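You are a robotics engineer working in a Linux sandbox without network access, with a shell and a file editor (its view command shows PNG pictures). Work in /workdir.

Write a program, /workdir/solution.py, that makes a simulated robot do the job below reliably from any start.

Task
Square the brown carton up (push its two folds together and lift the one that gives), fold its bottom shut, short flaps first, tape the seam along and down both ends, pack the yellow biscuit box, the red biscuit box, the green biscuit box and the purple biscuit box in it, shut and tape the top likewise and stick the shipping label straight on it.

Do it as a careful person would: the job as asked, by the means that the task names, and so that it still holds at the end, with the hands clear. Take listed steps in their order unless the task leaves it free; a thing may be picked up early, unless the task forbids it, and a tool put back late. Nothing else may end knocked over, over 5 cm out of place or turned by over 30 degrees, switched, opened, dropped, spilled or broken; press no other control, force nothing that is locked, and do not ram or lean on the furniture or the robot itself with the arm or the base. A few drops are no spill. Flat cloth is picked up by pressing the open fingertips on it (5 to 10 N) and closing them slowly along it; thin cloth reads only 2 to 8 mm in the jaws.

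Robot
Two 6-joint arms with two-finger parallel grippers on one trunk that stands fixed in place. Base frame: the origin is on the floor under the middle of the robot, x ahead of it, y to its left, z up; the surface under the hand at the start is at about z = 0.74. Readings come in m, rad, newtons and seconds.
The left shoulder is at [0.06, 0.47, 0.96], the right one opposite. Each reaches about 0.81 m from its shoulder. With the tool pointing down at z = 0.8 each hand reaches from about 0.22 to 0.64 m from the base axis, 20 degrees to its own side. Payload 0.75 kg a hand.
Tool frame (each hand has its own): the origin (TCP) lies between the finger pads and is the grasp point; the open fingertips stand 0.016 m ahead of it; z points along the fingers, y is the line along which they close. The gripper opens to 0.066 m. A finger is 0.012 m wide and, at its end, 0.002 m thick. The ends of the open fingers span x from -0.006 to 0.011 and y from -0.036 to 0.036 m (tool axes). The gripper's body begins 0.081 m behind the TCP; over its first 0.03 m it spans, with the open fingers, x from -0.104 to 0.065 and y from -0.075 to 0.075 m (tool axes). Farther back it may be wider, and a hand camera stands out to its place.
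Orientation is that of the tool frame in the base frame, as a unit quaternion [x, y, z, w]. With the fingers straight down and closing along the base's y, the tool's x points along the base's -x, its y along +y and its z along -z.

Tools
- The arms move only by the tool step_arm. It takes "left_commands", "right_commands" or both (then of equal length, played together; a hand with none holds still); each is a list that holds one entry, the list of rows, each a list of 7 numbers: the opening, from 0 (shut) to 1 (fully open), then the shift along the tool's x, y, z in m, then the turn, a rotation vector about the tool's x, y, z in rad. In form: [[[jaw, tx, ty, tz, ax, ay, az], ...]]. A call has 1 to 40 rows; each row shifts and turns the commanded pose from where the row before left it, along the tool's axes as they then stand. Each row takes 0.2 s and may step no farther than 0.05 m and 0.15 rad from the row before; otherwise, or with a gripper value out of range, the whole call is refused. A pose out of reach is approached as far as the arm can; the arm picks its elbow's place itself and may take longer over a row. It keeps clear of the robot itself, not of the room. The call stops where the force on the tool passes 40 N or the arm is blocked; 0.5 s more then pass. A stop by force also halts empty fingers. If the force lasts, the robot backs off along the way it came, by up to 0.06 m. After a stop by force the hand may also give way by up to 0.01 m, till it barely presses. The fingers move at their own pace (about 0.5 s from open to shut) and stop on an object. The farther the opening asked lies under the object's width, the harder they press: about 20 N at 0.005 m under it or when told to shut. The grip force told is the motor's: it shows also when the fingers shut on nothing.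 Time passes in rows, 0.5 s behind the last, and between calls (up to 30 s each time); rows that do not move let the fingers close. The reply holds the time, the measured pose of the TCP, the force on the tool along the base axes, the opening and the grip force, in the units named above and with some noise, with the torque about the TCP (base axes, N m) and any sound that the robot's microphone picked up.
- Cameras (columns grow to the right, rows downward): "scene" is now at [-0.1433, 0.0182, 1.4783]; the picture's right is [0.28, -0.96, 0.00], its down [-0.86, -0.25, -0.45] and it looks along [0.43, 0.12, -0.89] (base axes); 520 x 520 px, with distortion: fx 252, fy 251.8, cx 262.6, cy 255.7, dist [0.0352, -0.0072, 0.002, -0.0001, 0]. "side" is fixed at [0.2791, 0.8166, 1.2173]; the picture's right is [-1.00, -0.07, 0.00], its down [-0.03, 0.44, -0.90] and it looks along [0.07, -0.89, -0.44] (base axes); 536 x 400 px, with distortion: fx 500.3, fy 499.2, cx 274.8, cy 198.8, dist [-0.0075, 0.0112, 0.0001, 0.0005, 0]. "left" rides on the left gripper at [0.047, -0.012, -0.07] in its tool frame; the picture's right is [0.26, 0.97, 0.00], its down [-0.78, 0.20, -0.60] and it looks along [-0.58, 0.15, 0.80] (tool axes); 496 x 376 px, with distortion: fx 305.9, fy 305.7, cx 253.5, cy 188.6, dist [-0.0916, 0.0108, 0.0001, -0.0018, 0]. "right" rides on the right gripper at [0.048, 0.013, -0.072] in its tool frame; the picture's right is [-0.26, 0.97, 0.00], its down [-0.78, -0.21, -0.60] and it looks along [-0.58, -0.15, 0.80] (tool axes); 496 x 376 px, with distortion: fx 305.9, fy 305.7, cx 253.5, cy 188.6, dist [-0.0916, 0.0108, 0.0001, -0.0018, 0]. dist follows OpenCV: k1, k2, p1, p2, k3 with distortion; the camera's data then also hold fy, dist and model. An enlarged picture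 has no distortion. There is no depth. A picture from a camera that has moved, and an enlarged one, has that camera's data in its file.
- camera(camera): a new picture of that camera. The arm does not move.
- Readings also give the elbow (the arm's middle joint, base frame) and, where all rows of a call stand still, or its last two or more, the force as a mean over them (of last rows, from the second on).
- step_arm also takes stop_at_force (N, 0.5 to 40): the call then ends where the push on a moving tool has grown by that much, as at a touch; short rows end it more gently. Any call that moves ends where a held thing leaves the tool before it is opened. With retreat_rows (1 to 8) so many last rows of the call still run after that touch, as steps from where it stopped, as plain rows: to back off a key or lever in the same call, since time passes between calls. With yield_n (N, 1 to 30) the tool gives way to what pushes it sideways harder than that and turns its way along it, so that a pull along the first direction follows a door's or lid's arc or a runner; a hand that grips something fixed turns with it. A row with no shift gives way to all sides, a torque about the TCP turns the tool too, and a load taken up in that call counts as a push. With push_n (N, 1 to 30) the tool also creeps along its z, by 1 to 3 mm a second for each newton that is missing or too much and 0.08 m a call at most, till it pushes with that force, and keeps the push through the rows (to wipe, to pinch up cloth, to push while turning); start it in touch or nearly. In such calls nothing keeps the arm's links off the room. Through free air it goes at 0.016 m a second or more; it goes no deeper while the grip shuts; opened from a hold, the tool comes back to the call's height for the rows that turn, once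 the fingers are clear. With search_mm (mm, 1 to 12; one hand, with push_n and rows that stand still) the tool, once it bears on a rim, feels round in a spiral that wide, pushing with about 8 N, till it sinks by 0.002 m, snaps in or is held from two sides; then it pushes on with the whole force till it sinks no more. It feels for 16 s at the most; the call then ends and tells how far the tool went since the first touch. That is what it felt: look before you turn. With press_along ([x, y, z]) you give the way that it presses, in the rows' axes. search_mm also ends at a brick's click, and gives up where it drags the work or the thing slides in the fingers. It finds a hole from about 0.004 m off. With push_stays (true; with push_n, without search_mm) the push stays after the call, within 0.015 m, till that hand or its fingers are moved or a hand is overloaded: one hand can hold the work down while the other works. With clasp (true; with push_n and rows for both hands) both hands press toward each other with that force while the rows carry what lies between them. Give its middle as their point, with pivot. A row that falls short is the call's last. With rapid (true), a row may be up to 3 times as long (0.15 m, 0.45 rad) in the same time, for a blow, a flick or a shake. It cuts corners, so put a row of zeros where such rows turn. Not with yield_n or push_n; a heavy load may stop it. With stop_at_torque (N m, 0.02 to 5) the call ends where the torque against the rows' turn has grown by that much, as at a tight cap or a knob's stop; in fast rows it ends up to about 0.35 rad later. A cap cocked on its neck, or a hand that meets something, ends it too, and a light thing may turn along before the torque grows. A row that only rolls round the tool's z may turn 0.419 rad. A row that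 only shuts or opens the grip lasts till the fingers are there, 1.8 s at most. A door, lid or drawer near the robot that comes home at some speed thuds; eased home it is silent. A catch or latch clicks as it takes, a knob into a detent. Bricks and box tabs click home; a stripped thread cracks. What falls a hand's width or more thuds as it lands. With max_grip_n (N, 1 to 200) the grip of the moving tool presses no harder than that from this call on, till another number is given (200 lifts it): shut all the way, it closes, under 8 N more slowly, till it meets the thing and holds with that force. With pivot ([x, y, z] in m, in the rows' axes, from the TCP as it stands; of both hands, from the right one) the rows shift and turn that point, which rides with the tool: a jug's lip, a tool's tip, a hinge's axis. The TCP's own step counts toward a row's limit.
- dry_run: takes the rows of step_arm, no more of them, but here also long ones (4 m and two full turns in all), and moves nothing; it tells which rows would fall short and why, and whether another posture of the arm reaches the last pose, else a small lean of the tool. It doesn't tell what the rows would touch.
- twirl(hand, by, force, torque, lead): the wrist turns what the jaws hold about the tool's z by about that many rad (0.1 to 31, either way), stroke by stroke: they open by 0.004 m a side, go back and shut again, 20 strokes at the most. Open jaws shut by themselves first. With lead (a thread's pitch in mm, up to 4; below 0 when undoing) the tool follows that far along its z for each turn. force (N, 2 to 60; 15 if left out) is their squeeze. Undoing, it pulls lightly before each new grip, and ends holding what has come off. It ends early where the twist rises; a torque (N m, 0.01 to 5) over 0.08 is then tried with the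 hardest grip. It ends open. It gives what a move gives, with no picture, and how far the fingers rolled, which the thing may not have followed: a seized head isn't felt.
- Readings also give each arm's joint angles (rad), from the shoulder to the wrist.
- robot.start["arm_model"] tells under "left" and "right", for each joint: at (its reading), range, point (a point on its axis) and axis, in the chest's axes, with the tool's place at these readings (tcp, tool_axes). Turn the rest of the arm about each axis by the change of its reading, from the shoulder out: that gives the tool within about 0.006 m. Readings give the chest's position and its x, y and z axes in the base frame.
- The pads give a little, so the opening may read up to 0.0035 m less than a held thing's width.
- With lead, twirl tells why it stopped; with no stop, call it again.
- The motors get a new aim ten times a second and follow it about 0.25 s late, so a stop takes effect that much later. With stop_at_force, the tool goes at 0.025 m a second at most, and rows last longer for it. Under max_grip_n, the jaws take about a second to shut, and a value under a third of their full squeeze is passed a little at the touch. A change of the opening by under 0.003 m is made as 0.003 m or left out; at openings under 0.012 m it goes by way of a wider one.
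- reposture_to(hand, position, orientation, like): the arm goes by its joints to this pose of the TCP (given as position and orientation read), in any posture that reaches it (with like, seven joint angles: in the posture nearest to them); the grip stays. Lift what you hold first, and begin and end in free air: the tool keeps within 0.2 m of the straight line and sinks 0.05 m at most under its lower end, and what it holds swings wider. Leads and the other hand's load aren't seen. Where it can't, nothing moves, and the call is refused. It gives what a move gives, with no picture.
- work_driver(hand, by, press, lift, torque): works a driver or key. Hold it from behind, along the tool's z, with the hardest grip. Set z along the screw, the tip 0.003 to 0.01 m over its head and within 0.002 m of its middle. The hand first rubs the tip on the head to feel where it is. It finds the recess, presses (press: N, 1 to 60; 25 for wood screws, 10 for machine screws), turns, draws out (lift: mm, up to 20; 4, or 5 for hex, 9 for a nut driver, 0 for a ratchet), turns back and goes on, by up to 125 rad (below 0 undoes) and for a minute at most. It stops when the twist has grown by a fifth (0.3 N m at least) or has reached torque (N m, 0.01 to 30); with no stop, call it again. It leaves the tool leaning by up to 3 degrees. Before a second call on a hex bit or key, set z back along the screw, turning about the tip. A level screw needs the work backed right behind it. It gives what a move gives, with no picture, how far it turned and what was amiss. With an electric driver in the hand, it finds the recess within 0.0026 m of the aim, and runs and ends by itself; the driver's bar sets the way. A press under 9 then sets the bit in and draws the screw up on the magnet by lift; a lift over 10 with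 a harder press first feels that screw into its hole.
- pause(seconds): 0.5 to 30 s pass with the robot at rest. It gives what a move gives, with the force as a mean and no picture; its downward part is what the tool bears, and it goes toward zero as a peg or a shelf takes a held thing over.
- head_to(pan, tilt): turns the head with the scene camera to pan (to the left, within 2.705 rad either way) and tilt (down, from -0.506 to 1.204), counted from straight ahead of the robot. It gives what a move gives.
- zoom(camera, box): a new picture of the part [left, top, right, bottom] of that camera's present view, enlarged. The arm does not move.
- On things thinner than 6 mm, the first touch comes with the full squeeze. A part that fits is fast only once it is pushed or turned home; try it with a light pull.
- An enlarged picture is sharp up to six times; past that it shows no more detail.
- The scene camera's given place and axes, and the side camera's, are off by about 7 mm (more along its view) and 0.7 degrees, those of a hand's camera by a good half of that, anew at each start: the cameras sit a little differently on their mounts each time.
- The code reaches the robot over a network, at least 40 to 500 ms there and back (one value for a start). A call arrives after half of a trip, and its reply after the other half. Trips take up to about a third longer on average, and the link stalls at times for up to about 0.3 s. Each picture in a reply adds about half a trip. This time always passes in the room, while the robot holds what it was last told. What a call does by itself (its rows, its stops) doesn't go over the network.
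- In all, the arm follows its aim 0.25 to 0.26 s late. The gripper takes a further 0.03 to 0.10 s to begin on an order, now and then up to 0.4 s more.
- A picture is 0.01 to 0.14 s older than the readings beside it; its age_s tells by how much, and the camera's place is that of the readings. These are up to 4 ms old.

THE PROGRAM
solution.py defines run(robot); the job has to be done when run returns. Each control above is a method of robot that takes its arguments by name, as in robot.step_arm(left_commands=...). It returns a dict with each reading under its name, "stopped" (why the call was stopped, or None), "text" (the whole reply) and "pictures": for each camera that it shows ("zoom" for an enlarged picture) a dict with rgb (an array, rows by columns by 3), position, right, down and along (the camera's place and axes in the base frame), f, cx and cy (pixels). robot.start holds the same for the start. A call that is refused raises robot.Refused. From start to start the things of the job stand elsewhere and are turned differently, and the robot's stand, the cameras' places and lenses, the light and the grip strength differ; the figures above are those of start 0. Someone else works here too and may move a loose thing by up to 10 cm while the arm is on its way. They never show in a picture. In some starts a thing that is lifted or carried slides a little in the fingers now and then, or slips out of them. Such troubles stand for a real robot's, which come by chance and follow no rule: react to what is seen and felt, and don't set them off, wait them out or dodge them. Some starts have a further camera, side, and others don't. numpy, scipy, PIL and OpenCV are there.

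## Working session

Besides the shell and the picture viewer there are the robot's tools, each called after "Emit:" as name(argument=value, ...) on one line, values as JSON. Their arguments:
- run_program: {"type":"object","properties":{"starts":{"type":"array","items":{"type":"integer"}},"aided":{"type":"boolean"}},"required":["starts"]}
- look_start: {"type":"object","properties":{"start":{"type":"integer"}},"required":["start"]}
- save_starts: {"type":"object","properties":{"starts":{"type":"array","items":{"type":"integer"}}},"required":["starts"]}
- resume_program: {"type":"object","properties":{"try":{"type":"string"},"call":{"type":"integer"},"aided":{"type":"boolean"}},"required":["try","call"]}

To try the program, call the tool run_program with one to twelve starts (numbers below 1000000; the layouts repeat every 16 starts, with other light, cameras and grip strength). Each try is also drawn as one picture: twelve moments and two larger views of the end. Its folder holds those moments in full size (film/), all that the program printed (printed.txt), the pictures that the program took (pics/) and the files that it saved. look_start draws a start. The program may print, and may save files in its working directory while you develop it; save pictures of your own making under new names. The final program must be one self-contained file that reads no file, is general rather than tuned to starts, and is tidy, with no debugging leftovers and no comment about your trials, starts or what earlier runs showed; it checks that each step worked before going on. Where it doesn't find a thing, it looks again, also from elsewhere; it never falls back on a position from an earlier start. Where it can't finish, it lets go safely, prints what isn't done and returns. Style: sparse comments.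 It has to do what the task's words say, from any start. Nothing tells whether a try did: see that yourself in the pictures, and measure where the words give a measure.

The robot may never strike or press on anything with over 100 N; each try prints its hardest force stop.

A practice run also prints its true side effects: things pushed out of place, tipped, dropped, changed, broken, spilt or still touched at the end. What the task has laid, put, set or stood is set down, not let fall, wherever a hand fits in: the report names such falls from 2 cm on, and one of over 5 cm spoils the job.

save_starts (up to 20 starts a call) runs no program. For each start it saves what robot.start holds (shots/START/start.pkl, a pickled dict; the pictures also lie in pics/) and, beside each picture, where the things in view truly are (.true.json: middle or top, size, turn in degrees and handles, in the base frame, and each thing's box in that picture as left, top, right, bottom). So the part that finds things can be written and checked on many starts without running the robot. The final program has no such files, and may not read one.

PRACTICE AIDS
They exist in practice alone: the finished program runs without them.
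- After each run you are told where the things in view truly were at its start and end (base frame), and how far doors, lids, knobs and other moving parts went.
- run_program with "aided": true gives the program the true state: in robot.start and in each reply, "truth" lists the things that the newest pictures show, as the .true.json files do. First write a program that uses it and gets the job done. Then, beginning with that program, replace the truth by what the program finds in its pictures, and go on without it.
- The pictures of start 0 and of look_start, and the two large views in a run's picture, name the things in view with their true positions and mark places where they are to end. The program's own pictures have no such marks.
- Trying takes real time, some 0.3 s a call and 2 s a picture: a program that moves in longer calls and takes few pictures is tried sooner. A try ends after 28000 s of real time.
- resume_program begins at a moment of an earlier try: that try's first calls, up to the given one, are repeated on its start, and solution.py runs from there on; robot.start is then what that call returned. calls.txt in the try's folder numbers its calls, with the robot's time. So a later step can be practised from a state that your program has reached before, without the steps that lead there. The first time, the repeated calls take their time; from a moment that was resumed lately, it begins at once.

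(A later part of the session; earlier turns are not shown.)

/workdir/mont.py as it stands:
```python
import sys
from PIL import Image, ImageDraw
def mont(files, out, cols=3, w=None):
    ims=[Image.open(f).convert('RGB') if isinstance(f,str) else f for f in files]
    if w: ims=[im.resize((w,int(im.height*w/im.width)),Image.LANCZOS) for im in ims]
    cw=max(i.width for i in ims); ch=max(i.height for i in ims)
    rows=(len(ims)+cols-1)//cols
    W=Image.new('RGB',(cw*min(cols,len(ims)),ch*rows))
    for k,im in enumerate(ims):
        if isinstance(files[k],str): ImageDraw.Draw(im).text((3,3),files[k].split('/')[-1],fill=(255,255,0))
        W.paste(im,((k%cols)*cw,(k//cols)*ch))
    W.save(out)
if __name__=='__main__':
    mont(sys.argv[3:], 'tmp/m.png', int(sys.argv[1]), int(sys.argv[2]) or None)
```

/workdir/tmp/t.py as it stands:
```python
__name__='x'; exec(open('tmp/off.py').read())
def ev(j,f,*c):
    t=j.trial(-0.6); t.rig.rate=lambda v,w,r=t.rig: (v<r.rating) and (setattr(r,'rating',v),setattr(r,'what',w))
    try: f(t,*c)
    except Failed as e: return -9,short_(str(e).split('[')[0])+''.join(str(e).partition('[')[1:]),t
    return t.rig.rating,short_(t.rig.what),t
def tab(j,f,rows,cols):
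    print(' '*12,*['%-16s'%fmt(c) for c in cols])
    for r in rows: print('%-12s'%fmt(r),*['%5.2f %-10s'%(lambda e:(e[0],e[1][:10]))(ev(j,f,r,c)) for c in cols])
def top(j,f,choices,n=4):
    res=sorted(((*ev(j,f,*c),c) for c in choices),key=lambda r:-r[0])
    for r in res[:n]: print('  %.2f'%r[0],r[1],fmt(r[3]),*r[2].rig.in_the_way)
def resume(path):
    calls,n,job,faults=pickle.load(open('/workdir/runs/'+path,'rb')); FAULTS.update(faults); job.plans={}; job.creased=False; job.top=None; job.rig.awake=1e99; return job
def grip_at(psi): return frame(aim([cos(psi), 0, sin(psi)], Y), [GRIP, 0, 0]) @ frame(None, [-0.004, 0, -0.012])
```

```bash
cd /workdir && ls runs/127_start81/v05*.jpg | xargs -n1 basename | tr '\n' ' '; python3 mont.py 3 420 runs/127_start81/v0498_trouble.jpg runs/127_start81/v0530_trouble.jpg runs/127_start81/v0558_trouble.jpg runs/127_start81/v0670_trouble.jpg runs/127_start81/v0714_end.jpg runs/127_start81/v0508_carton.jpg; sed -n 564,583p src/job.py
```

```text
v0508_carton.jpg v0510_yellow.jpg v0512_yellow.jpg v0517_yellow.jpg v0518_red.jpg v0519_green.jpg v0520_purple.jpg v0525_confirm_carton.jpg v0530_trouble.jpg v0540_carton.jpg v0542_yellow.jpg v0544_yellow.jpg v0549_yellow.jpg v0550_red.jpg v0551_green.jpg v0552_purple.jpg v0556_confirm_carton.jpg v0558_trouble.jpg v0570_carton.jpg v0572_yellow.jpg v0574_yellow.jpg v0579_yellow.jpg v0580_red.jpg v0581_green.jpg v0582_purple.jpg v0587_confirm_carton.jpg v0599_carton.jpg         return all("rip" in sounds and "snap" not in sounds for sounds in heard)

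    def slide(self, C, goal):
        """Clasp the end walls between the open fingertips and slide the carton to goal."""
        def clasp(s, share, back=0.0, up=0.0):
            return blend(C, goal, share) @ tip_at([0.018, s * (LONG + 0.002 + back), up - 0.016], upright(inward(s, 9)))

        self.jaws(0.9, rest=0)
        self.enter_both(clasp, (0, 0.03, 0.08), (0, 0.02), 0, 0.5, 1, (1, 0.03, 0.06))
        self.sight.confirm("carton")
        self.both(clasp, (0, 0.02), speed=0.1, rest=1)
        self.rig.settle(*HANDS, within=0.002)
        self.both(clasp, 0, speed=0.04, push=squeeze(C, 10), rest=1)
        for share in (0.5, 1):
            self.rig.fits(body(blend(C, goal, share)))
        self.both(clasp, 0.25, 0.5, 0.75, 1, speed=0.08, spin=0.3, push=squeeze(goal, 10), rest=1)
        self.both(clasp, (1, 0.02), speed=0.05, push=squeeze(goal, 0))
        self.both(clasp, (1, 0.04, 0.03))

    def lay_down(self, C, x, pitch, spare):
```

View /workdir/tmp/m.png

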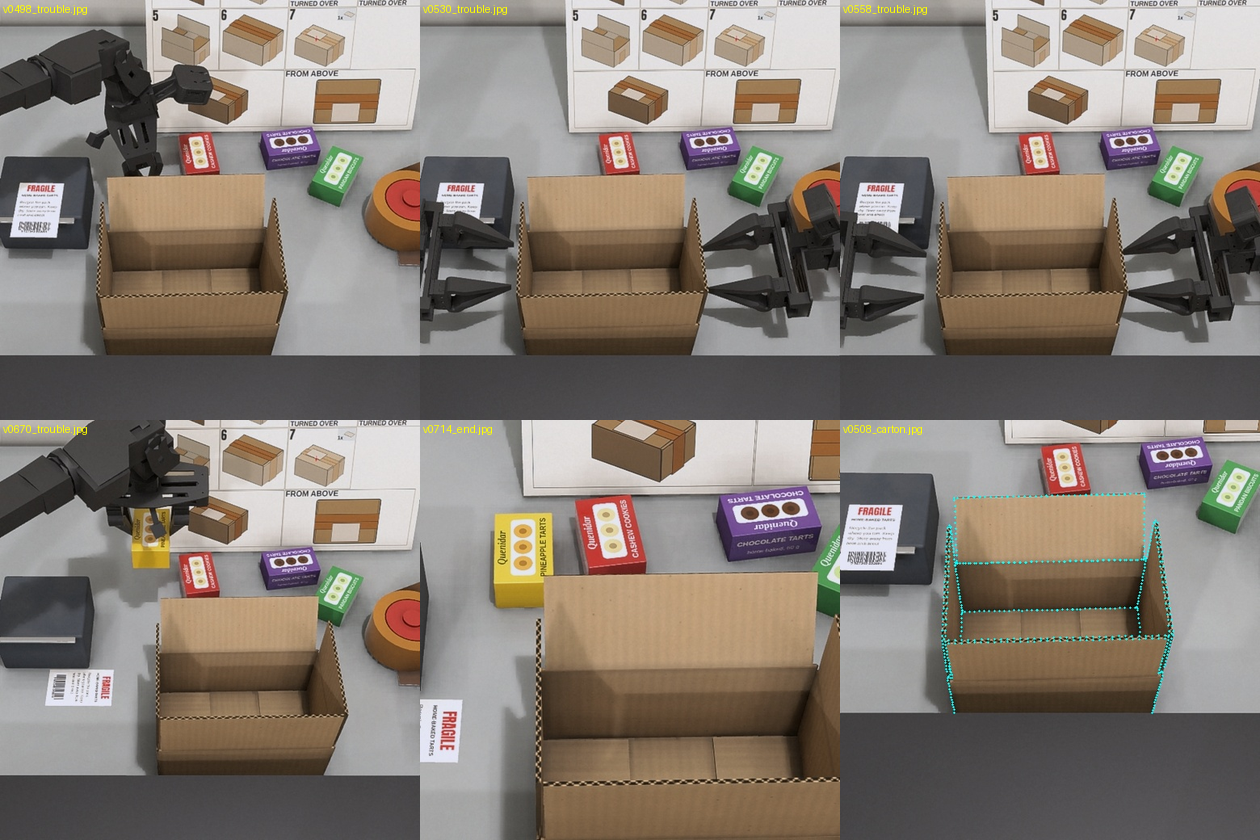

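```bash
cd /workdir && cat src/room.py
```

```text
@cache
def grid(lo, hi, step=0.012):
    axes = [np.linspace(a, b, 2 + int((b - a) / step)) for a, b in zip(lo, hi)]
    P = np.stack(np.meshgrid(*axes), -1).reshape(-1, 3)
    return P[(np.isclose(P, lo) | np.isclose(P, hi)).sum(1) >= 1]


def finger_corners(s):
    """Cross-section of the +y finger, shut, at s behind its tip."""
    t = min(s, 0.065)
    return [(x, y, TIP - s) for x in (-0.003 - 0.34 * t, 0.01 + 0.29 * t) for y in (0.087 * t, 0.0015 + 0.36 * t)]


FINGER = np.array([p for s in np.arange(0, 0.091, 0.009) for p in finger_corners(s)])
BODY = np.vstack([grid(*b) for b in (((-0.018, -0.075, -0.101), (0.018, 0.075, -0.076)),
                                     ((0.035, -0.027, -0.097), (0.063, 0.027, -0.072)),
                                     ((-0.112, -0.025, -0.134), (-0.03, 0.025, -0.091)),
                                     ((-0.035, -0.03, -0.23), (0.035, 0.03, -0.101)))])


def hand_points(T, jaw):
    side = FINGER + [0, 0.033 * jaw, 0]
    return at(T, np.vstack([BODY, side, side * [1, -1, 1]]))


class Block:
    """A cuboid or drum: its middle as a frame, its size and its colour."""

    def __init__(self, T, size, colour=None, drum=False):
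        self.T, self.half, self.colour, self.drum = T, np.array(size) / 2, colour, drum

    @cached_property
    def bounds(self):
        reach = np.abs(self.T[:3, :3]) @ self.half
        return (self.T[:3, 3] - reach).tolist(), (self.T[:3, 3] + reach).tolist()

    def meets(self, lo, hi):
        return all(a < d and c < b for a, b, c, d in zip(lo, hi, *self.bounds))

    def gap(self, P):
        P = at(inv(self.T), P)
        d = np.column_stack([np.hypot(P[:, 0], P[:, 1]), np.abs(P[:, 2])]) - self.half[1:] if self.drum else np.abs(P) - self.half
        return float((np.linalg.norm(np.maximum(d, 0), axis=1) + np.minimum(d.max(1), 0)).min())

    def points(self):
        return at(self.T, grid(tuple(-self.half), tuple(self.half), 0.02))

    def hit(self, eye, rays):
        """How far each ray goes to meet it, and the normal there."""
        o, d = at(inv(self.T), eye) / self.half, rays @ self.T[:3, :3] / self.half + 1e-9
        near, far = (-np.sign(d) - o) / d, (np.sign(d) - o) / d
        if self.drum:
            a, b = (d[:, :2] ** 2).sum(1), d[:, :2] @ o[:2]
            root = np.sqrt(np.maximum(b * b - a * (o[:2] @ o[:2] - 1), 0))
            near[:, :2], far[:, :2] = ((-b - root) / a)[:, None], ((-b + root) / a)[:, None]
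        t = near.max(1)
        return np.where((t > 0) & (t < far.min(1)), t, np.inf), self.T[:3, :3].T[near.argmax(1)]

    def edges(self, eye, step):
        """Points along its edges in units of its half size, and the edges' directions."""
        def spread(length):
            n = int(length / step) + 1
            return (np.arange(n) + 0.5) * 2 / n - 1

        lines, corners = [], [(a, b) for a in (-1, 1) for b in (-1, 1)]
        if self.drum:
            o = at(inv(self.T), eye)[:2] / self.half[:2]
            sides = np.arctan2(o[1], o[0]) + np.array([-1, 1]) * np.arccos(1 / max(1, np.hypot(*o)))
            corners = list(zip(np.cos(sides), np.sin(sides)))
            lines = [([cos(a), sin(a), z], [-sin(a), cos(a), 0]) for a in 180 * spread(6.3 * self.half[0]) for z in (-1, 1)]
        for k in (2,) if self.drum else range(3):
            lines += [(np.insert(np.array(c, float), k, t), np.eye(3)[k]) for c in corners for t in spread(2 * self.half[k])]
        return np.array(lines).swapaxes(0, 1)


DECK = Block(frame(None, [-0.13, 0, 0.787]), [0.6, 1.3, 0.092])
HAND = [Block(frame(None, p), size) for p, size in (([0.003, 0, -0.03], [0.04, 0.09, 0.092]),
                                                    ([0, 0, -0.089], [0.036, 0.15, 0.025]),
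                                                    ([0.045, 0, -0.085], [0.036, 0.054, 0.025]),
                                                    ([-0.07, 0, -0.113], [0.084, 0.05, 0.043]),
                                                    ([0, 0, -0.17], [0.07, 0.06, 0.13]))]


def forearm(hand, q):
    T = pose_for(hand, np.r_[q[:4], 0, 0])
    return Block(T @ frame(None, [0, 0, -WRIST - FORE / 2]), [0.06, 0.06, FORE])


def gap(P, blocks, table=True, most=0.045):
    lo, hi = (P.min(0) - most).tolist(), (P.max(0) + most).tolist()
    return min([most] + [lo[2] + most - TABLE] * table + [b.gap(P) for b in blocks if b.meets(lo, hi)])


def sweep(hand, a, b):
    """Postures from a to b, each within one row of the last; only the wrist's pitch moves while it is straight."""
    stops = [a, b]
    if a[4] * b[4] < 0:
        middle = a + (b - a) * np.clip(a[4] / (a[4] - b[4]), 0.3, 0.7)
        stops[1:1] = [np.r_[middle[:4], 0.3 * np.sign(q[4]), middle[5]] for q in (a, b)]
    way = []
    for a, b in zip(stops, stops[1:]):
        poses = [pose_for(hand, q) for q in np.linspace(a, b, 9)]
        n = 8 * max(max(np.linalg.norm(B[:3, 3] - A[:3, 3]) / 0.038, np.linalg.norm(rotvec(A[:3, :3].T @ B[:3, :3])) / 0.125)
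                    for A, B in zip(poses, poses[1:]))
        way += list(np.linspace(a, b, 2 + int(max(n, np.abs(b - a).max() / 0.18)))[1:])
    return way


def free_way(hand, start, end, shape, blocks, spare=0.03):
    """Postures from start to end that keep the hand clear of the blocks, as far as its two ends allow."""
    def clearance(q):
        return gap(at(pose_for(hand, q), shape), blocks)

    def exits(q):
        T = pose_for(hand, q)
        out = np.sign(SHOULDER[hand][1]) * Y
        ways = [[q]]
        for d in (0.07 * Z, -0.07 * T[:3, 2], 0.14 * Z, 0.1 * Z + 0.12 * out, 0.22 * Z + 0.1 * out):
            way = [q]
            for P in between(T, shifted(T, d), 0.035):
                way.append(joints_for(hand, P, way[-1]))
                if slack(way[-1]) < 0.02 or np.abs(way[-1] - way[-2]).max() > 0.5:
                    break
            else:
                ways.append(way)
        aloft = postures(hand, frame(aim(-Z, Y), [0.27, 0.33 * out[1], 1.05]))[0][:3]
        ways += [w + sweep(hand, w[-1], np.r_[aloft, w[-1][3:]]) for w in ways[:4]]
        return [(w, min(map(clearance, w))) for w in ways]

    enough = min(spare, clearance(start) - 0.002, clearance(end) - 0.002)
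    pairs = sorted(((a, b) for a in exits(start) for b in exits(end)), key=lambda p: len(p[0][0]) + len(p[1][0]))
    best = (-1.0, None)
    for (a, gap_a), (b, gap_b) in pairs:
        if min(gap_a, gap_b) > best[0]:
            middle = sweep(hand, a[-1], b[-1])
            gaps = [clearance(q) for q in middle]
            inner = min(gaps[3:-3], default=spare) - spare + enough
            best = max(best, (min(gap_a, gap_b, inner, *gaps), a[1:] + middle + b[-2::-1]), key=lambda r: r[0])
            if best[0] >= enough:
                break
    return best[1]


class Rehearsal(Rig):
    """Goes through moves in thought, and rates them 1 if they leave enough room, else less."""

    def __init__(self, rig, floor):
        self.reply, self.keep_awake = rig.reply, rig.keep_awake
        self.keep_awake()
        self.room, self.load, self.arms = dict(rig.room), dict(rig.load), copy.deepcopy(rig.arms)
        self.rating, self.floor = 1.0, floor
        self.in_the_way, self.swept = set(), [np.zeros((0, 3))]

    def rate(self, value, what):
        self.rating = min(self.rating, value)
        if self.rating <= self.floor:
            raise Failed(f"no room: {what}")

    def clear(self, P, what, spare, deck):
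        self.swept.append(P[P[:, 2] < TABLE + 0.05])
        lo, hi = (P.min(0) - 0.02).tolist(), (P.max(0) + 0.02).tolist()
        for name, block in self.room.items():
            if name != "carton" and (deck or name != "deck") and block.meets(lo, hi):
                rating = block.gap(P) / (deck if name == "deck" else spare)
                if name not in BISCUITS:
                    self.rate(rating, f"{what} and {name}")
                elif rating < 0.7:
                    self.in_the_way.add(name)

    def fits(self, block):
        flat_lying = block.half[2] < 0.01
        self.clear(block.points(), "carton", 0.008, 0 if flat_lying else 0.014)

    def play(self, steps, pushes):
        rows = list(zip(*steps.values()))
        for poses in rows:
            for hand, T in zip(steps, poses):
                arm = self.arms[hand]
                change = np.abs(T - arm.goal)
                if max(change[:, 3].max() / 0.01, change.max() / 0.08) > (1e-4 if poses is rows[-1] else 1):
                    q = joints_for(hand, T, arm.q)
                    if slack(q) < 0 or np.abs(q - arm.q).max() > 0.7:
                        raise Failed(f"the {hand} hand cannot reach {np.round(T[:3, 3], 2)}")
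                    self.rate(min(slack(q) / 0.05, (abs(q[4]) - 0.08) / 0.08), f"{hand} joints")
                    arm.goal, arm.q = T, q
                    self.inspect(hand)

    def inspect(self, hand):
        arm = self.arms[hand]
        body, loads = at(arm.goal, BODY), [at(arm.goal, block.points()) for block in self.load[hand]]
        self.clear(hand_points(arm.goal, arm.jaw), f"{hand} hand", 0.012, 0.02 - 0.006 * (arm.goal[2, 3] < 0.85))
        self.rate((body[:, 2].min() - TABLE) / 0.015, f"{hand} hand and table")
        for P in loads:
            self.clear(P, f"{hand} load", 0.012, 0.02)
        if np.linalg.norm(arm.goal[:3, 3] - self.goal(OTHER[hand])[:3, 3]) < 0.4:
            self.rate(gap(np.vstack([body, *loads]), self.blocks(OTHER[hand])[1:], False, 0.012) / 0.01, "the two arms")

    def travel(self, hand, end):
        self.arms[hand].rebase(pose_for(hand, end), end)
        self.inspect(hand)

    def pose(self, hand):
        return self.arms[hand].goal

    def listen(self):
        return "rip"

    def pause(self, seconds):
        pass

    def feel(self, *hands):
        self.move(**{h: shifted(self.goal(h), -0.006 * Z) for h in hands})

    def check_grip(self, hand, what, least, most):
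        pass
```

```bash
cd /workdir && sed -n 1,135p src/core.py; sed -n 1,60p src/job.py; cat tmp/q4.py
```

```text
"""Squares a carton up, shuts and tapes its bottom, packs four biscuit boxes, shuts and tapes its top and labels it."""
import copy
import math
import time
from contextlib import suppress
from functools import cache, cached_property, partial
from itertools import islice, product
from math import acos, atan2, degrees, hypot, pi

import cv2
import numpy as np
from scipy.optimize import least_squares
from scipy.spatial.transform import Rotation as Rot

TABLE = 0.74
TIP = 0.016
HANDS = ("left", "right")
SIGNS = (("left", 1), ("right", -1))
OTHER = {"left": "right", "right": "left"}
X, Y, Z = np.eye(3)
IDENTITY = np.eye(4)
# The carton: half its inner length and width, the height of its walls and of its flaps.
LONG, WIDE, WALL, FLAP = 0.1, 0.067, 0.091, 0.068
BISCUITS = ("yellow", "red", "green", "purple")
BOX = np.array([0.08, 0.05, 0.033])
ROLLER = np.array([0.2345, -0.0335, 0])


class Failed(Exception):
    pass


def unit(v):
    v = np.asarray(v, float)
    return v / np.linalg.norm(v)


def turn(axis, deg):
    return rotation(np.radians(deg) * axis)


def rotation(vector):
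    return cv2.Rodrigues(np.array(vector, float))[0]


def wrap(deg, period=360.0):
    return (deg + period / 2) % period - period / 2


def steps(first, last, step):
    return np.arange(first, last + step / 2, step)


def ranked(cost, *options):
    return sorted(product(*options), key=lambda choice: cost(*choice))


def frame(R=None, p=(0, 0, 0)):
    T = IDENTITY.copy()
    if R is not None:
        T[:3, :3] = R
    T[:3, 3] = p
    return T


def inv(T):
    return frame(T[:3, :3].T, -T[:3, :3].T @ T[:3, 3])


def at(T, p):
    return np.asarray(p, float) @ T[:3, :3].T + T[:3, 3]


def shifted(T, d):
    return frame(T[:3, :3], T[:3, 3] + d)


def sin(deg):
    return math.sin(math.radians(deg))


def cos(deg):
    return math.cos(math.radians(deg))


def flat(x, y, z, yaw):
    return frame(turn(Z, yaw), [x, y, z])


def yaw_of(T):
    return np.degrees(np.arctan2(T[1, 0], T[0, 0]))


def place_of(T):
    return [*T[:2, 3], yaw_of(T)]


def rotvec(R):
    return cv2.Rodrigues(np.ascontiguousarray(R))[0].ravel()


def aim(z, y):
    """Tool axes with the fingers along z, closing along y."""
    z = unit(z)
    y = unit(np.asarray(y, float) - z * (z @ y))
    return np.column_stack([np.cross(y, z), y, z])


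def tip_at(p, R, side=0.0):
    """Tool pose that puts the fingertips at p."""
    return frame(R, np.asarray(p, float) - R @ [0, side, TIP])


def blend(A, B, s):
    R = A[:3, :3] @ rotation(s * rotvec(A[:3, :3].T @ B[:3, :3]))
    return frame(R, A[:3, 3] + s * (B[:3, 3] - A[:3, 3]))


DOWN = aim(-Z, Y)
PARK = {"left": frame(DOWN, [0.27, 0.5, 1.06]), "right": frame(DOWN, [0.27, -0.52, 1.06])}
SHOULDER = {"left": np.array([0.06, 0.47, 0.96]), "right": np.array([0.06, -0.47, 0.96])}
UPPER, FORE, WRIST, CROOK = np.hypot(0.3, 0.06), 0.3, 0.1997, np.arctan2(0.06, 0.3)
STIFFNESS = np.array([85, 250, 220, 65, 130, 10])
LIMITS = np.array([[-3.054, 3.054], [-1.815, 1.221], [0.035, 3.106], [-3.054, 3.054], [-1.832, 2.199], [-3.054, 3.054]])
# How each arm truly differs from what its readings assume: at its base, in its joints' zeros and at its tool.
FAULTLESS = np.eye(4), np.zeros(6), np.eye(4)
FAULTS = dict.fromkeys(HANDS, FAULTLESS)


def postures(hand, T):
    """The sets of six joint angles that give a tool pose, limits aside."""
    s = 1.0 if hand == "right" else -1.0
    base, zero, tool = FAULTS[hand]
    T = inv(base) @ T @ inv(tool)
    x, y, z = (T[:3, 3] - WRIST * T[:3, 2] - SHOULDER[hand]).tolist()


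NOSE = np.array([0.243, 0, -0.029])
GRIP, SWING = 0.011, 41
UPSIDE_DOWN, RIGHT_WAY_UP = TABLE + WALL + FLAP, TABLE + WALL + 0.0015
GUN_WEIGHT = 3.6 * Z
# The end walls' angle, the tilt that keeps the left one off the hand, and the squeeze that the creases need.
SQUARING = ((6, 0, 8), (7.5, 0, 20), (13, 0, 19), (20, 0, 13), (30, 0, 12), (45, 0, 11), (60, 0, 9),
            (75, 3, 8), (90, 8, 7), (105, 15, 6.5), (120, 25, 6), (137, 36, 6.5))
# Ways to take a box: tilt, side tilt, yaw, offset along it and which end is which.
PACKING = ranked(lambda tilt, side, yaw, offset, end: abs(tilt - 18) + 1.2 * abs(side) + 1.2 * abs(yaw) - 600 * offset,
                 (18, 10, 25), (0, -8, 8, -15, 15), (0, -10, 10), (0.018, 0.011), (0, 180))
FETCHING = ranked(lambda tilt, side, yaw, offset, end: 0.3 * abs(tilt - 15) + 1.2 * abs(side) + 1.2 * abs(yaw) + 300 * abs(offset),
                  (15, 0, 25, 35), (0, -10, 10, -20, 20), (0, -12, 12), (0, -0.02, 0.02), (0, 180))


def leaning(outward, forward=0.0):
    """Fingers down and closing along y, the wrist leant to the left and toward the robot."""
    return turn(Y, -forward) @ turn(X, -outward) @ DOWN


def inward(s, pitch):
    """Fingers pointing in from the left (s = 1) or right end, closing across, the camera block on top."""
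    return aim([0, -s * cos(pitch), -sin(pitch)], -s * X)


def upright(R):
    return R if R[2, 0] < 0 else R @ turn(Z, 180)


def gun_grip(swing):
    """The tool in the frame of the gun, which has swung by this much from the fingers' line."""
    return frame(aim([cos(swing), 0, sin(swing)], Y), [GRIP, 0, 0]) @ frame(None, [-0.004, 0, -0.012])


def carrying(lean):
    return frame(turn(Z, 25) @ leaning(0, lean), [0.34, -0.43, 1.13])


def gun_at(C, H, y, z, lean, x=0.0):
    """The hand with grip H on the gun whose roller is at (x, y, z), leaning further where the arm would be at full stretch."""
    for lean in range(lean, lean - 12, -2):
        G = np.column_stack([[0, -sin(lean), -cos(lean)], [0, cos(lean), -sin(lean)], X])
        T = C @ frame(G, np.array([x, y, z]) - G @ ROLLER) @ H
        if np.linalg.norm(at(T, -WRIST * Z) - SHOULDER["right"]) < 0.598:
            break
    return T


def body(C, flaps=0.0):
    """The standing carton as a block, with this much of its flaps above C."""
    return part(C, [0, 0, (TABLE - C[2, 3] + flaps) / 2], [2 * WIDE + 0.006, 2 * LONG + 0.006, C[2, 3] - TABLE + flaps])


def squeeze(T, force):
    """Both hands' push toward each other along the y of T."""
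    return {hand: -s * force * T[:3, 1] for hand, s in SIGNS}


def above_end(C):
# boxes dropped at random places during packing: can the program cope?
exec(open('tmp/pic.py').read())
import sys,time,copy
lay=int(sys.argv[1]); N=int(sys.argv[2]); rng=np.random.default_rng(lay)
j0=TOP[0]=setup(lay)
work=list(WORK.values())
j0.make_room(*work[1:8])
for w in work[1:8]: w(j0)
EV=[]
for nm in ('draw_box','shift','set_aside'):
    def wrap_(f,nm=nm):
        def g(s,*a):
            r=f(s,*a)
            if s is TOP[0] and r is not False: EV.append(nm[:2])
            return r
        g.__name__=f.__name__; return g
    setattr(Job,nm,wrap_(getattr(Job,nm)))
Moves.note=lambda s,*w:None
out=[]
while len(out)<N:
    j=TOP[0]=j0.trial(-0.6); j.plans={}; j.packed=set(); j.rig.rate=lambda v,w,r=j.rig: (v<r.rating) and (setattr(r,'rating',v),setattr(r,'what',w))
    k=rng.integers(4); name=list(BISCUITS)[k]
    for n in list(BISCUITS)[:k]: del j.rig.room[n]
    x,y,yaw=place_of(j.rig.room[name].T); a=rng.uniform(0,360); r=rng.uniform(0.04,0.1)
    b=Block(flat(x+r*cos(a),y+r*sin(a),0.7565,yaw+rng.uniform(-10,10)),BOX,name)
    obst=[v for n,v in j.rig.room.items() if n not in (name,'carton','board')]+[body(j.C)]
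    if gap(b.points(),obst,False)<0.008 or b.points()[:,0].max()>j.rig.room['board'].T[0,3]-0.055: continue
    j.rig.room[name]=b; j.sight.last[name]=np.array([*place_of(b.T),0]); EV.clear()
    try: j.pack(); res='+'.join(EV) or '.'
    except Failed as e: res=f'FAIL({name} {fmt(b.T)} {"+".join(EV)} {e})'
    out.append(res)
print(lay,*out)
```

```bash
cd /workdir && awk '/## step 8/{p=1} p' runs/127_start73/log.txt | cut -c1-170 | head -24; python3 mont.py 2 560 runs/127_start73/$(ls runs/127_start73 | grep trouble | head -1) runs/127_start73/$(ls runs/127_start73 | grep trouble | tail -1); cat tmp/pic.py
```

```text
## step 8 packing the boxes try 0 call 429 t=832 real=774
  430 see carton [0.28 -0.0264 -1.22 88.4 -46.4 -0.429 -1.76 -0.453] 0.82 ?
  431 contents [0, 0, 0, 0]
  packing yellow left [0.31 0 -0.95]
  443 see near yellow [-0.000806 0.000711 0.0474] 0.71 
  458 see carton [0.28 -0.0265 -1.14 88.5 -46.7 -0.411 -1.93 -0.597] 0.85 ?
  459 contents [103, 0, 0, 0]
  aside red left (0.550 0.030 0)
  471 see near red [0 0 0] 0.00 
!! TROUBLE 471 the red box has been moved ['pack', 'fetch', 'set_aside', 'pick', 'between_fingers']
## step 8 packing the boxes try 1 call 481 t=918 real=828
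  482 see carton [0.28 -0.0265 -1.15 88.5 -46.5 -0.376 -1.84 -0.62] 0.85 ?
  483 contents [103, 0, 0, 0]
  484 see red [0.591 0.0039 94.2 0] 0.03 err [-55 -68] -1
  486 see red [0.65 0.0719 95.5 0] 0.95 err [4 -0] 1
  rated rehearse -0.60 None
  489 see red [0.65 0.0719 95.5 0] 0.95 err [4 -0] 0
!! TROUBLE 489 the hands have no room for it ['pack', 'plan', 'choose']
## step 8 packing the boxes try 2 call 499 t=942 real=854
  500 see carton [0.28 -0.0265 -1.17 88.4 -46.7 -0.392 -1.79 -0.624] 0.85 ?
  501 contents [103, 0, 0, 0]
  502 see red [0.65 0.0719 95.5 0] 0.95 err [4 -0] 0
  rated rehearse -0.60 None
  506 see red [0.65 0.0719 95.5 0] 0.95 err [4 -0] 0
exec(open('tmp/t.py').read())
import json
from PIL import Image
def pic(path):
    d=json.load(open(path+'.json')); d['rgb']=np.array(Image.open(path+'.png').convert('RGB')); return d
```

View /workdir/tmp/m.png

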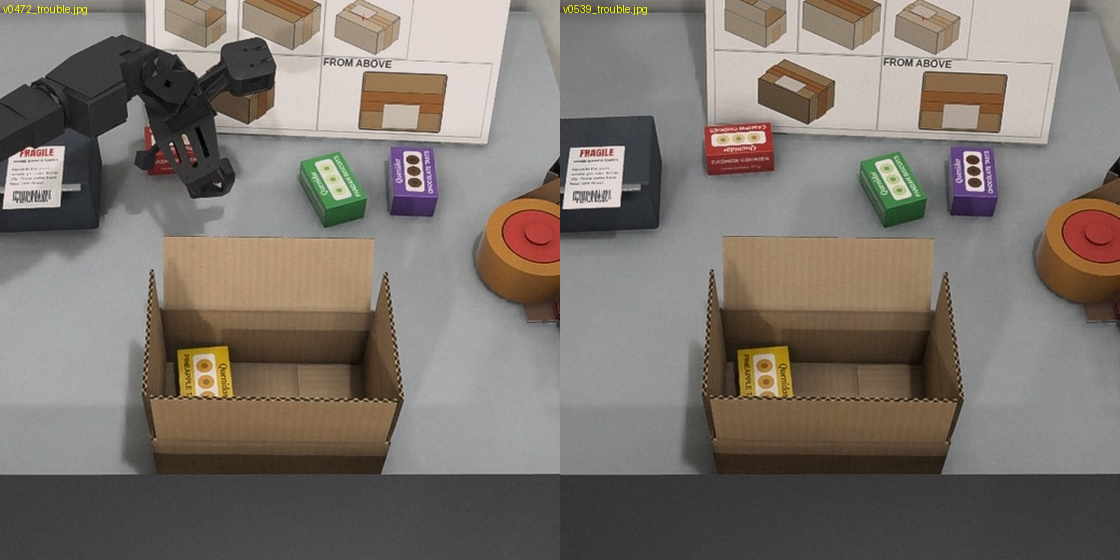

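```bash
cd /workdir && grep -n "def " src/sight.py | tr '\n' ' ' | cut -c1-1500; echo; awk '/def standing\(/,/def lying/' src/sight.py | head -30; awk '/def biscuit\(/,/def contents/' src/sight.py | head -75; cat tmp/t.py | head -60
```

```text
19:def lying_frame(F, angle): 24:def lying_parts(x, y, yaw, angle, bottom=OPEN): 29:def standing_parts(C, angle=90, flaps=OPEN): 35:def gun_parts(G): 41:def gun_blocks(G): 46:def feeder_parts(x, y, yaw): 52:def board_parts(x, y, yaw): 56:def open_fingers(T): 60:def table_grey(rgb): 65:def plane(z): 72:    def __init__(self, rig): 78:    def zoom(self, P, size): 86:    def overview(self): 89:    def screens(self, *but): 94:    def align_head(self): 107:    def unhidden(self, view, P, *but): 113:    def spots(self, name, view, colours, z, size, yaws=(0,), count=3): 129:    def find(self, name, model, guess, doubt, size, elsewhere, good=0.55, variants=lambda x: [x]): 131:        def middle(x): 134:        def search(view, guesses): 137:        def examine(view, x): 142:        def sightings(): 164:    def glance(self, hand, P, toward=-Z, within=40): 172:    def peer(self, P): 177:    def match(self, name, parts, doubt): 187:    def confirm(self, name, within=0.006): 193:    def has_become(self, parts): 197:    def between_fingers(self, hand, box): 199:        def model(x, y, yaw): 209:    def note(self, *what): 212:    def carton(self, model, guess, doubt, z, elsewhere=None, **options): 213:        def around(_): 223:    def unsquared(self, F, angle=None): 225:        def elsewhere(view): 235:    def lying(self, F, angle, bottom=OPEN, doubt=10): 240:    def standing(self, C, *flaps): 247:    def biscuit(self, name, floor=TABLE): 249:        def model(x, y, yaw, face): 253:      

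    def standing(self, C, *flaps):
        """The standing carton: the middle of its upper creases, and how far its upper flaps are folded, given guesses of that."""
        C, x = self.carton(lambda x, y, yaw, angle, *flaps: standing_parts(flat(x, y, C[2, 3], yaw), angle, flaps),
                           [*place_of(C), 90, *flaps[0]], [0.012, 0.012, 4, 2] + [1 if flaps[-1] is SHUT else 8] * 4, C[2, 3],
                           variants=lambda x: [x] + [[*x[:4], *other] for other in flaps[1:]])
        return C, x[1:]

    def biscuit(self, name, floor=TABLE):
        """A biscuit box as a block, whichever face it rests on."""
        def model(x, y, yaw, face):
            size = BOX[[[0, 1, 2], [0, 2, 1], [1, 2, 0]][round(face)]]
            return [Block(flat(x, y, floor + size[2] / 2, yaw), size, name)]

        def elsewhere(view):
            places = self.spots(name, view, [name], floor + 0.02, (0.085, 0.055), range(0, 180, 15))
            return [(x, y, yaw + more, face) for x, y, yaw in places for more in (0, -30, 30, 90) for face in range(3)]

        def faces(x):
            return [(*x[:2], x[2] + more, face) for face in range(3) for more in (0, 90)]

        self.find(name, model, self.last.get(name), (0.008, 0.008, 12, 0.001), 0.11, elsewhere, variants=faces)
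        self.rig.room[name] = self.seen[name][0]
        return self.seen[name][0]

    def gun(self):
        def lying(x, y, yaw):
    def biscuit(self, name, floor=TABLE):
        """A biscuit box as a block, whichever face it rests on."""
        def model(x, y, yaw, face):
            size = BOX[[[0, 1, 2], [0, 2, 1], [1, 2, 0]][round(face)]]
            return [Block(flat(x, y, floor + size[2] / 2, yaw), size, name)]

        def elsewhere(view):
            places = self.spots(name, view, [name], floor + 0.02, (0.085, 0.055), range(0, 180, 15))
            return [(x, y, yaw + more, face) for x, y, yaw in places for more in (0, -30, 30, 90) for face in range(3)]

        def faces(x):
            return [(*x[:2], x[2] + more, face) for face in range(3) for more in (0, 90)]

        self.find(name, model, self.last.get(name), (0.008, 0.008, 12, 0.001), 0.11, elsewhere, variants=faces)
        self.rig.room[name] = self.seen[name][0]
        return self.seen[name][0]

    def gun(self):
        def lying(x, y, yaw):
            return flat(x, y, GUN_HEIGHT, yaw) @ frame(None, -ROLL)

        def elsewhere(view):
            places = self.spots("gun", view, ["tape", "red"], GUN_HEIGHT + 0.01, (0.1, 0.1), count=2)
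            return [(x, y, yaw) for x, y, _ in places for yaw in range(-60, 61, 20)]

        G = lying(*self.find("gun", lambda *p: gun_parts(lying(*p)), self.last.get("gun"), (0.01, 0.01, 8), 0.2, elsewhere))
        self.rig.room.update(zip(GUN_PIECES, gun_blocks(G)))
        return G

    def held_gun(self, grip, swings=(0,)):
        """The tool's pose in the frame of the gun that it holds, starting from the last such pose."""
        tool = self.rig.pose("right")

        def gun(swing, pry, twist, x, y, z):
            return tool @ motion(PINCH, 0, 0, 0, 0, swing, 0) @ motion(PINCH, 0, 0, 0, pry, 0, twist) @ inv(grip) @ frame(None, [x, y, z])

        view = self.zoom(at(tool @ inv(grip), [0.11, 0, 0]), 0.2)
        screens = [b for b in self.screens("gun") if not np.allclose(b.T, tool @ HAND[0].T)]
        x, share = max((fit([view], lambda *p: gun_parts(gun(*p)), [swing] + [0] * 5, [8, 3, 3, 0.005, 0.0015, 0.0015], screens)
                        for swing in swings), key=lambda r: r[1])
        self.note("held", x, share)
        return inv(gun(*x)) @ tool if share > 0.3 else grip

    def untaped(self, C):
        """Which of the seam and its two ends show bare card; tape is much less blue."""
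        def bare(view, line):
            across = np.outer([-0.014, -0.007, 0.007, 0.014, -0.05, -0.04, 0.04, 0.05], X)
            rgb = view.sample(view.project(at(C, np.array(line)[:, None] + across)))
            blue = rgb[..., 2] / (rgb[..., 0] + 0.01)
            lane = np.median(blue[:, :4], 1) / np.percentile(blue[:, 4:], 30)
            self.note("tape", view, at(C, line), lane)
            return ((lane > 0.88) & (lane < 1.25)).any()

        gaps = ["seam"] * int(bare(self.zoom(C[:3, 3], 0.14), [[0, y, 0.003] for y in steps(-0.09, 0.09, 0.01)]))
        for hand, s in SIGNS:
            wall = [[0, s * (LONG + 0.003), z] for z in steps(-0.03, -0.01, 0.005)]
            gaps += [f"{hand} end" for view in self.glance(hand, at(C, wall[0]), unit(-s * C[:3, 1] - 0.6 * Z), 22) if bare(view, wall)]
        return gaps

    def contents(self, C):
__name__='x'; exec(open('tmp/off.py').read())
def ev(j,f,*c):
    t=j.trial(-0.6); t.rig.rate=lambda v,w,r=t.rig: (v<r.rating) and (setattr(r,'rating',v),setattr(r,'what',w))
    try: f(t,*c)
    except Failed as e: return -9,short_(str(e).split('[')[0])+''.join(str(e).partition('[')[1:]),t
    return t.rig.rating,short_(t.rig.what),t
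def tab(j,f,rows,cols):
    print(' '*12,*['%-16s'%fmt(c) for c in cols])
    for r in rows: print('%-12s'%fmt(r),*['%5.2f %-10s'%(lambda e:(e[0],e[1][:10]))(ev(j,f,r,c)) for c in cols])
def top(j,f,choices,n=4):
    res=sorted(((*ev(j,f,*c),c) for c in choices),key=lambda r:-r[0])
    for r in res[:n]: print('  %.2f'%r[0],r[1],fmt(r[3]),*r[2].rig.in_the_way)
def resume(path):
    calls,n,job,faults=pickle.load(open('/workdir/runs/'+path,'rb')); FAULTS.update(faults); job.plans={}; job.creased=False; job.top=None; job.rig.awake=1e99; return job
def grip_at(psi): return frame(aim([cos(psi), 0, sin(psi)], Y), [GRIP, 0, 0]) @ frame(None, [-0.004, 0, -0.012])
```

```bash
cd /workdir && sed -n 135,415p src/core.py
```

```text
    x, y, z = (T[:3, 3] - WRIST * T[:3, 2] - SHOULDER[hand]).tolist()
    head, r, d = atan2(y, x), hypot(x, y), hypot(x, y, z)
    if not abs(UPPER - FORE) < d < UPPER + FORE:
        return []
    lean = atan2(r, z) - acos((UPPER ** 2 + d * d - FORE ** 2) / (2 * UPPER * d))
    down, out = UPPER * cos(degrees(lean)) - z, r - UPPER * sin(degrees(lean))
    axes = np.array([[-down * x, -down * y, -out * r], [-y * FORE, x * FORE, 0], [out * x, out * y, -down * r]]) / (r * FORE)
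    M = (axes @ T[:3, :3]).tolist()
    bend, a, b = acos(max(-1, min(1, M[2][2]))), atan2(M[1][2], M[0][2]), atan2(M[2][1], -M[2][0])
    arm = s * head, lean - CROOK, atan2(down, out) + pi / 2 - lean + CROOK
    return list(wrap(np.array([(*arm, s * a, bend, s * b), (*arm, s * (a + pi), -bend, s * (b + pi))]) - zero, 2 * pi))


def joints_for(hand, T, near):
    """The posture for T that follows on from near, or None."""
    options = [near + wrap(q - near, 2 * np.pi) for q in postures(hand, T)]
    return min(options, key=lambda q: np.abs(q - near)[3:].sum(), default=None)


def pose_for(hand, q, faults=None):
    s = 1.0 if hand == "right" else -1.0
    base, zero, tool = faults or FAULTS[hand]
    head, lean, elbow, roll, pitch, spin = np.degrees(q + zero) * [s, 1, 1, s, 1, s]
    upper = turn(Z, head) @ turn(Y, lean)
    fore = upper @ turn(Y, elbow)
    R = fore @ turn(Z, roll) @ turn(Y, pitch) @ turn(Z, spin)
    return base @ frame(R, SHOULDER[hand] + upper @ [0.06, 0, 0.3] + FORE * fore[:, 2] + WRIST * R[:, 2]) @ tool


def yielding(hand, q, force):
    """How far the joints' aim has to lead for the fingertips to push with this force."""
    tips = [at(pose_for(hand, q + d), [0, 0, TIP]) for d in np.vstack([np.zeros(6), 1e-4 * np.eye(6)])]
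    return (np.array(tips[1:]) - tips[0]) @ force / (1e-4 * STIFFNESS)


def slack(q):
    return -1.0 if q is None else min((q - LIMITS[:, 0]).min(), (LIMITS[:, 1] - q).min())


def between(A, B, step=0.02, swing=0.1):
    n = max(np.linalg.norm(B[:3, 3] - A[:3, 3]) / step, np.linalg.norm(rotvec(A[:3, :3].T @ B[:3, :3])) / swing)
    n = max(1, int(np.ceil(n - 1e-6)))
    return [blend(A, B, (k + 1) / n) for k in range(n)]


def margin(hand, path, q):
    """How far a path stays from the joint limits and a straight wrist, and its last posture."""
    worst = 1.0
    for A, B in zip(path[:1] + path, path):
        for T in between(A, B, 0.03, 0.15):
            last, q = q, joints_for(hand, T, q)
            if q is None or worst < 0:
                return -1.0, last
            worst = min(worst, slack(q), abs(q[4]) - 0.12, 0.6 - np.abs(q - last).max())
    return worst, q


def best_posture(hand, path):
    """The posture to begin a path in, and the margin that it keeps."""
    rated = [(margin(hand, path, q)[0], q) for q in postures(hand, path[0])]
    return max(rated, key=lambda r: min(r[0], 0.25) - 0.02 * abs(r[1][3]), default=(-1.0, None))


class Arm:
    """One arm's aim, and the lead that its command needs to overcome joint friction."""

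    def __init__(self, hand):
        self.hand, self.jaw = hand, 1.0
        self.band = np.array([[-6, -18, -4, -6, -5, -6], [6, 6, 12, 6, 4, 6]]) * 1e-3

    def rebase(self, pose, q, told=None):
        self.goal, self.cmd = pose, told
        self.q, self.lead, self.push = q, np.zeros(6), np.zeros(3)

    def command(self, T, q=None, push=None):
        q = joints_for(self.hand, T, self.q) if q is None else q
        self.lead = np.clip(self.lead + 6 * (q - self.q), *self.band)
        self.push = self.push if push is None else push
        lead = self.lead + (yielding(self.hand, q, self.push) if self.push.any() else 0)
        last, self.goal, self.q, self.cmd = self.cmd, T, q, pose_for(self.hand, q + lead, FAULTLESS)
        D = inv(last) @ self.cmd
        over = max(np.linalg.norm(D[:3, 3]) / 0.0495, np.linalg.norm(rotvec(D[:3, :3])) / 0.1485)
        if over > 1:
            self.cmd = blend(last, self.cmd, 1 / over)
            D = inv(last) @ self.cmd
        return [float(v) for v in (self.jaw, *D[:3, 3], *rotvec(D[:3, :3]))]

    def learn(self, measured, retry):
        miss = wrap(self.q - joints_for(self.hand, measured, self.q), 2 * np.pi)
        for j, e in enumerate(np.clip(miss, -0.02, 0.02)):
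            for side in (0, 1):
                if abs(self.lead[j] - self.band[side, j]) < 5e-4:
                    self.band[side, j] += e * (0.9 if retry else 0.4)
                    self.band[1 - side, j] += 0.25 * e
                    break
            if self.band[1, j] - self.band[0, j] < 0.004:
                self.band[:, j] = self.band[:, j].mean() + np.array([-0.002, 0.002])
            if retry and abs(e) > (0.0012 if j < 3 else 0.003):
                self.lead[j] = self.band[int(e > 0), j]


class Rig:
    """The two arms, commanded by poses in the base frame."""

    floor = -0.6

    def __init__(self, robot):
        self.robot = robot
        self.reply, self.sounds, self.awake = robot.start, "", time.monotonic()
        self.room, self.in_the_way = {"deck": DECK}, set()
        self.load = {h: [] for h in HANDS}
        self.arms = {h: Arm(h) for h in HANDS}
        FAULTS.update(dict.fromkeys(HANDS, FAULTLESS))
        self.rebase(*HANDS)

    def told(self, hand):
        return frame(Rot.from_quat(self.reply[hand + "_orientation"]).as_matrix(), self.reply[hand + "_position"])

    def pose(self, hand):
        q = self.joints(hand)
        return self.told(hand) @ inv(pose_for(hand, q, FAULTLESS)) @ pose_for(hand, q)

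    def tip(self, hand):
        return at(self.pose(hand), [0, 0, TIP])

    def goal(self, hand):
        return self.arms[hand].goal

    def lag(self, hand):
        return at(self.goal(hand), [0, 0, TIP]) - self.tip(hand)

    def step(self, **commands):
        self.reply = self.robot.step_arm(**commands)
        self.sounds += "".join(line for line in self.reply["text"].split("\n") if line.startswith("heard"))

    def listen(self):
        """What has been heard since the last time."""
        sounds, self.sounds = self.sounds, ""
        return sounds

    def pause(self, seconds):
        self.reply = self.robot.pause(seconds=seconds)

    def keep_awake(self):
        """Keeps the link to the robot in use during long thought."""
        if time.monotonic() - self.awake > 60:
            self.pause(0.5)
            self.awake = time.monotonic()

    def joints(self, hand):
        return np.delete(np.array(self.reply[hand + "_joint angles"]), 2)

    def opening(self, hand):
        return self.reply[hand + "_opening"]

    def check_grip(self, hand, what, least, most):
        if not least <= self.opening(hand) <= most:
            raise Failed(f"the {what} is not in the {hand} hand")

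    def move(self, left=None, right=None, speed=0.2, spin=0.65, jaw=None, push=None, rest=0):
        """Play both hands through their poses together; jaw and push map a hand to its new opening and force."""
        paths = {h: list(np.reshape(p, (-1, 4, 4))) for h, p in zip(HANDS, (left, right)) if p is not None}
        for h, width in (jaw or {}).items():
            self.arms[h].jaw = width
        for h in [*(jaw or {}), *(push or {})]:
            paths.setdefault(h, [self.goal(h)])
        steps = {h: [self.goal(h)] for h in paths}
        for i in range(max(map(len, paths.values()))):
            ends = {h: (steps[h][-1], p[min(i, len(p) - 1)]) for h, p in paths.items()}
            n = max(max(np.linalg.norm(B[:3, 3] - A[:3, 3]) / min(0.2 * speed, 0.042),
                        np.linalg.norm(rotvec(A[:3, :3].T @ B[:3, :3])) / min(0.2 * spin, 0.135))
                    for A, B in ends.values())
            n = max(1, int(np.ceil(n - 1e-6)))
            for h, (A, B) in ends.items():
                steps[h] += [blend(A, B, (k + 1) / n) for k in range(n)]
        pushes = {h: (self.arms[h].push, np.array((push or {}).get(h, self.arms[h].push), float)) for h in steps}
        rise = max(int(np.linalg.norm(b - a) / 4) + 1 for a, b in pushes.values())
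        steps = {h: s[1:] + s[-1:] * (rise + 1 - len(s)) for h, s in steps.items()}
        pushes = {h: list(np.linspace(a, b, len(steps[h]) + 1)[1:]) + [b] * rest for h, (a, b) in pushes.items()}
        self.play({h: s + s[-1:] * rest for h, s in steps.items()}, pushes)

    def play(self, steps, pushes):
        for h, s in steps.items():
            q = self.arms[h].q
            for T in s:
                q = joints_for(h, T, q)
                if slack(q) < 0:
                    raise Failed(f"the {h} hand cannot reach {np.round(T[:3, 3], 2)}")
        for first in range(0, len(next(iter(steps.values()))), 40):
            rows = {h + "_commands": [[self.arms[h].command(T, push=f) for T, f in list(zip(s, pushes[h]))[first:first + 40]]]
                    for h, s in steps.items()}
            self.step(**rows)
            why = self.halted(steps)
            if why or max(np.linalg.norm(self.lag(h)) for h in steps) > 0.075:
                self.rebase(*(HANDS if self.reply["stopped"] else steps))
                raise Failed(why or "a hand was held back")

    def go(self, hand, path=None, **options):
        for name in ("jaw", "push"):
            if name in options:
                options[name] = {hand: options[name]}
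        self.move(**{hand: path}, **options)

    def enter(self, hand, path):
        """Through free air to the first pose of a path, in a posture that can follow all of it."""
        path = list(np.reshape(path, (-1, 4, 4)))
        arm = self.arms[hand]
        rated = [(margin(hand, path, q)[0], q) for q in postures(hand, path[0])]
        rated = sorted((r for r in rated if r[0] > 0), key=lambda r: 0.03 * np.abs(r[1] - arm.q).max() - min(r[0], 0.15))
        if not rated:
            raise Failed(f"the {hand} hand cannot follow its way from {np.round(path[0][:3, 3], 2)}")
        self.travel(hand, rated[0][1])

    def travel(self, hand, end):
        arm = self.arms[hand]
        shape = np.vstack([hand_points(frame(), max(arm.jaw, self.opening(hand) / 0.066)), *(b.points() for b in self.load[hand])])
        for _ in range(3):
            way = free_way(hand, arm.q, end, shape, [*self.room.values(), *self.blocks(OTHER[hand])])
            for first in range(0, len(way), 40):
                rows = [arm.command(pose_for(hand, q), q) for q in way[first:first + 40]]
                self.step(**{hand + "_commands": [rows]})
                if self.halted([hand]) or np.abs(self.joints(hand) - arm.q).max() > 0.4:
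                    break
            else:
                return
            self.rebase(*(HANDS if self.reply["stopped"] else [hand]))
        raise Failed(f"the {hand} arm did not get to {np.round(pose_for(hand, end)[:3, 3], 2)}")

    def parked(self, hand):
        return np.allclose(self.goal(hand), PARK[hand], atol=0.05)

    def park(self, *hands):
        for hand in hands or HANDS:
            if not self.parked(hand):
                self.enter(hand, PARK[hand])

    def rate(self, value, what):
        """Announce how much room a move leaves."""

    def fits(self, block):
        """Announce where the carton is about to be."""
        self.room["carton"] = block

    def blocks(self, hand):
        """The room that a hand takes up, with its forearm and its load."""
        arm = self.arms[hand]
        return [*carried(arm.goal, HAND + self.load[hand]), forearm(hand, arm.q)]

    def halted(self, hands):
        """Why the last call did not end as planned, or None."""
        short = [h for h in hands if f"{h} hand out of reach" in self.reply["text"]]
        return self.reply["stopped"] or (f"the {short[0]} hand fell short" if short else None)

    def rebase(self, *hands):
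        """Make the measured poses the commanded ones, here as on the robot."""
        for h in hands:
            self.arms[h].rebase(self.pose(h), self.joints(h), self.told(h))

    def settle(self, *hands, within=0.0012, tries=3):
        """In free air, trim the command until the hands stand where they were aimed."""
        for n in range(tries + 1):
            off = [h for h in hands if np.linalg.norm(self.lag(h)) > within]
            if not off or n == tries:
                break
            for h in off:
                self.arms[h].learn(self.pose(h), retry=True)
            self.move(**{h: self.goal(h) for h in off}, rest=1)

    def feel(self, *hands):
        """Lower the hands in small steps until each bears on something."""
        free = {h: self.lag(h)[2] for h in hands}
        for _ in range(12):
            going = [h for h in hands if free[h] - self.lag(h)[2] < 0.002]
            if not going:
                return
            self.move(**{h: shifted(self.goal(h), -0.0015 * Z) for h in going}, rest=1)
        raise Failed("the fingers met nothing")

    def place(self, left=None, right=None, within=0.0012, **options):
        self.move(left, right, rest=1, **options)
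        self.settle(*[h for h, p in zip(HANDS, (left, right)) if p is not None], within=within)
```

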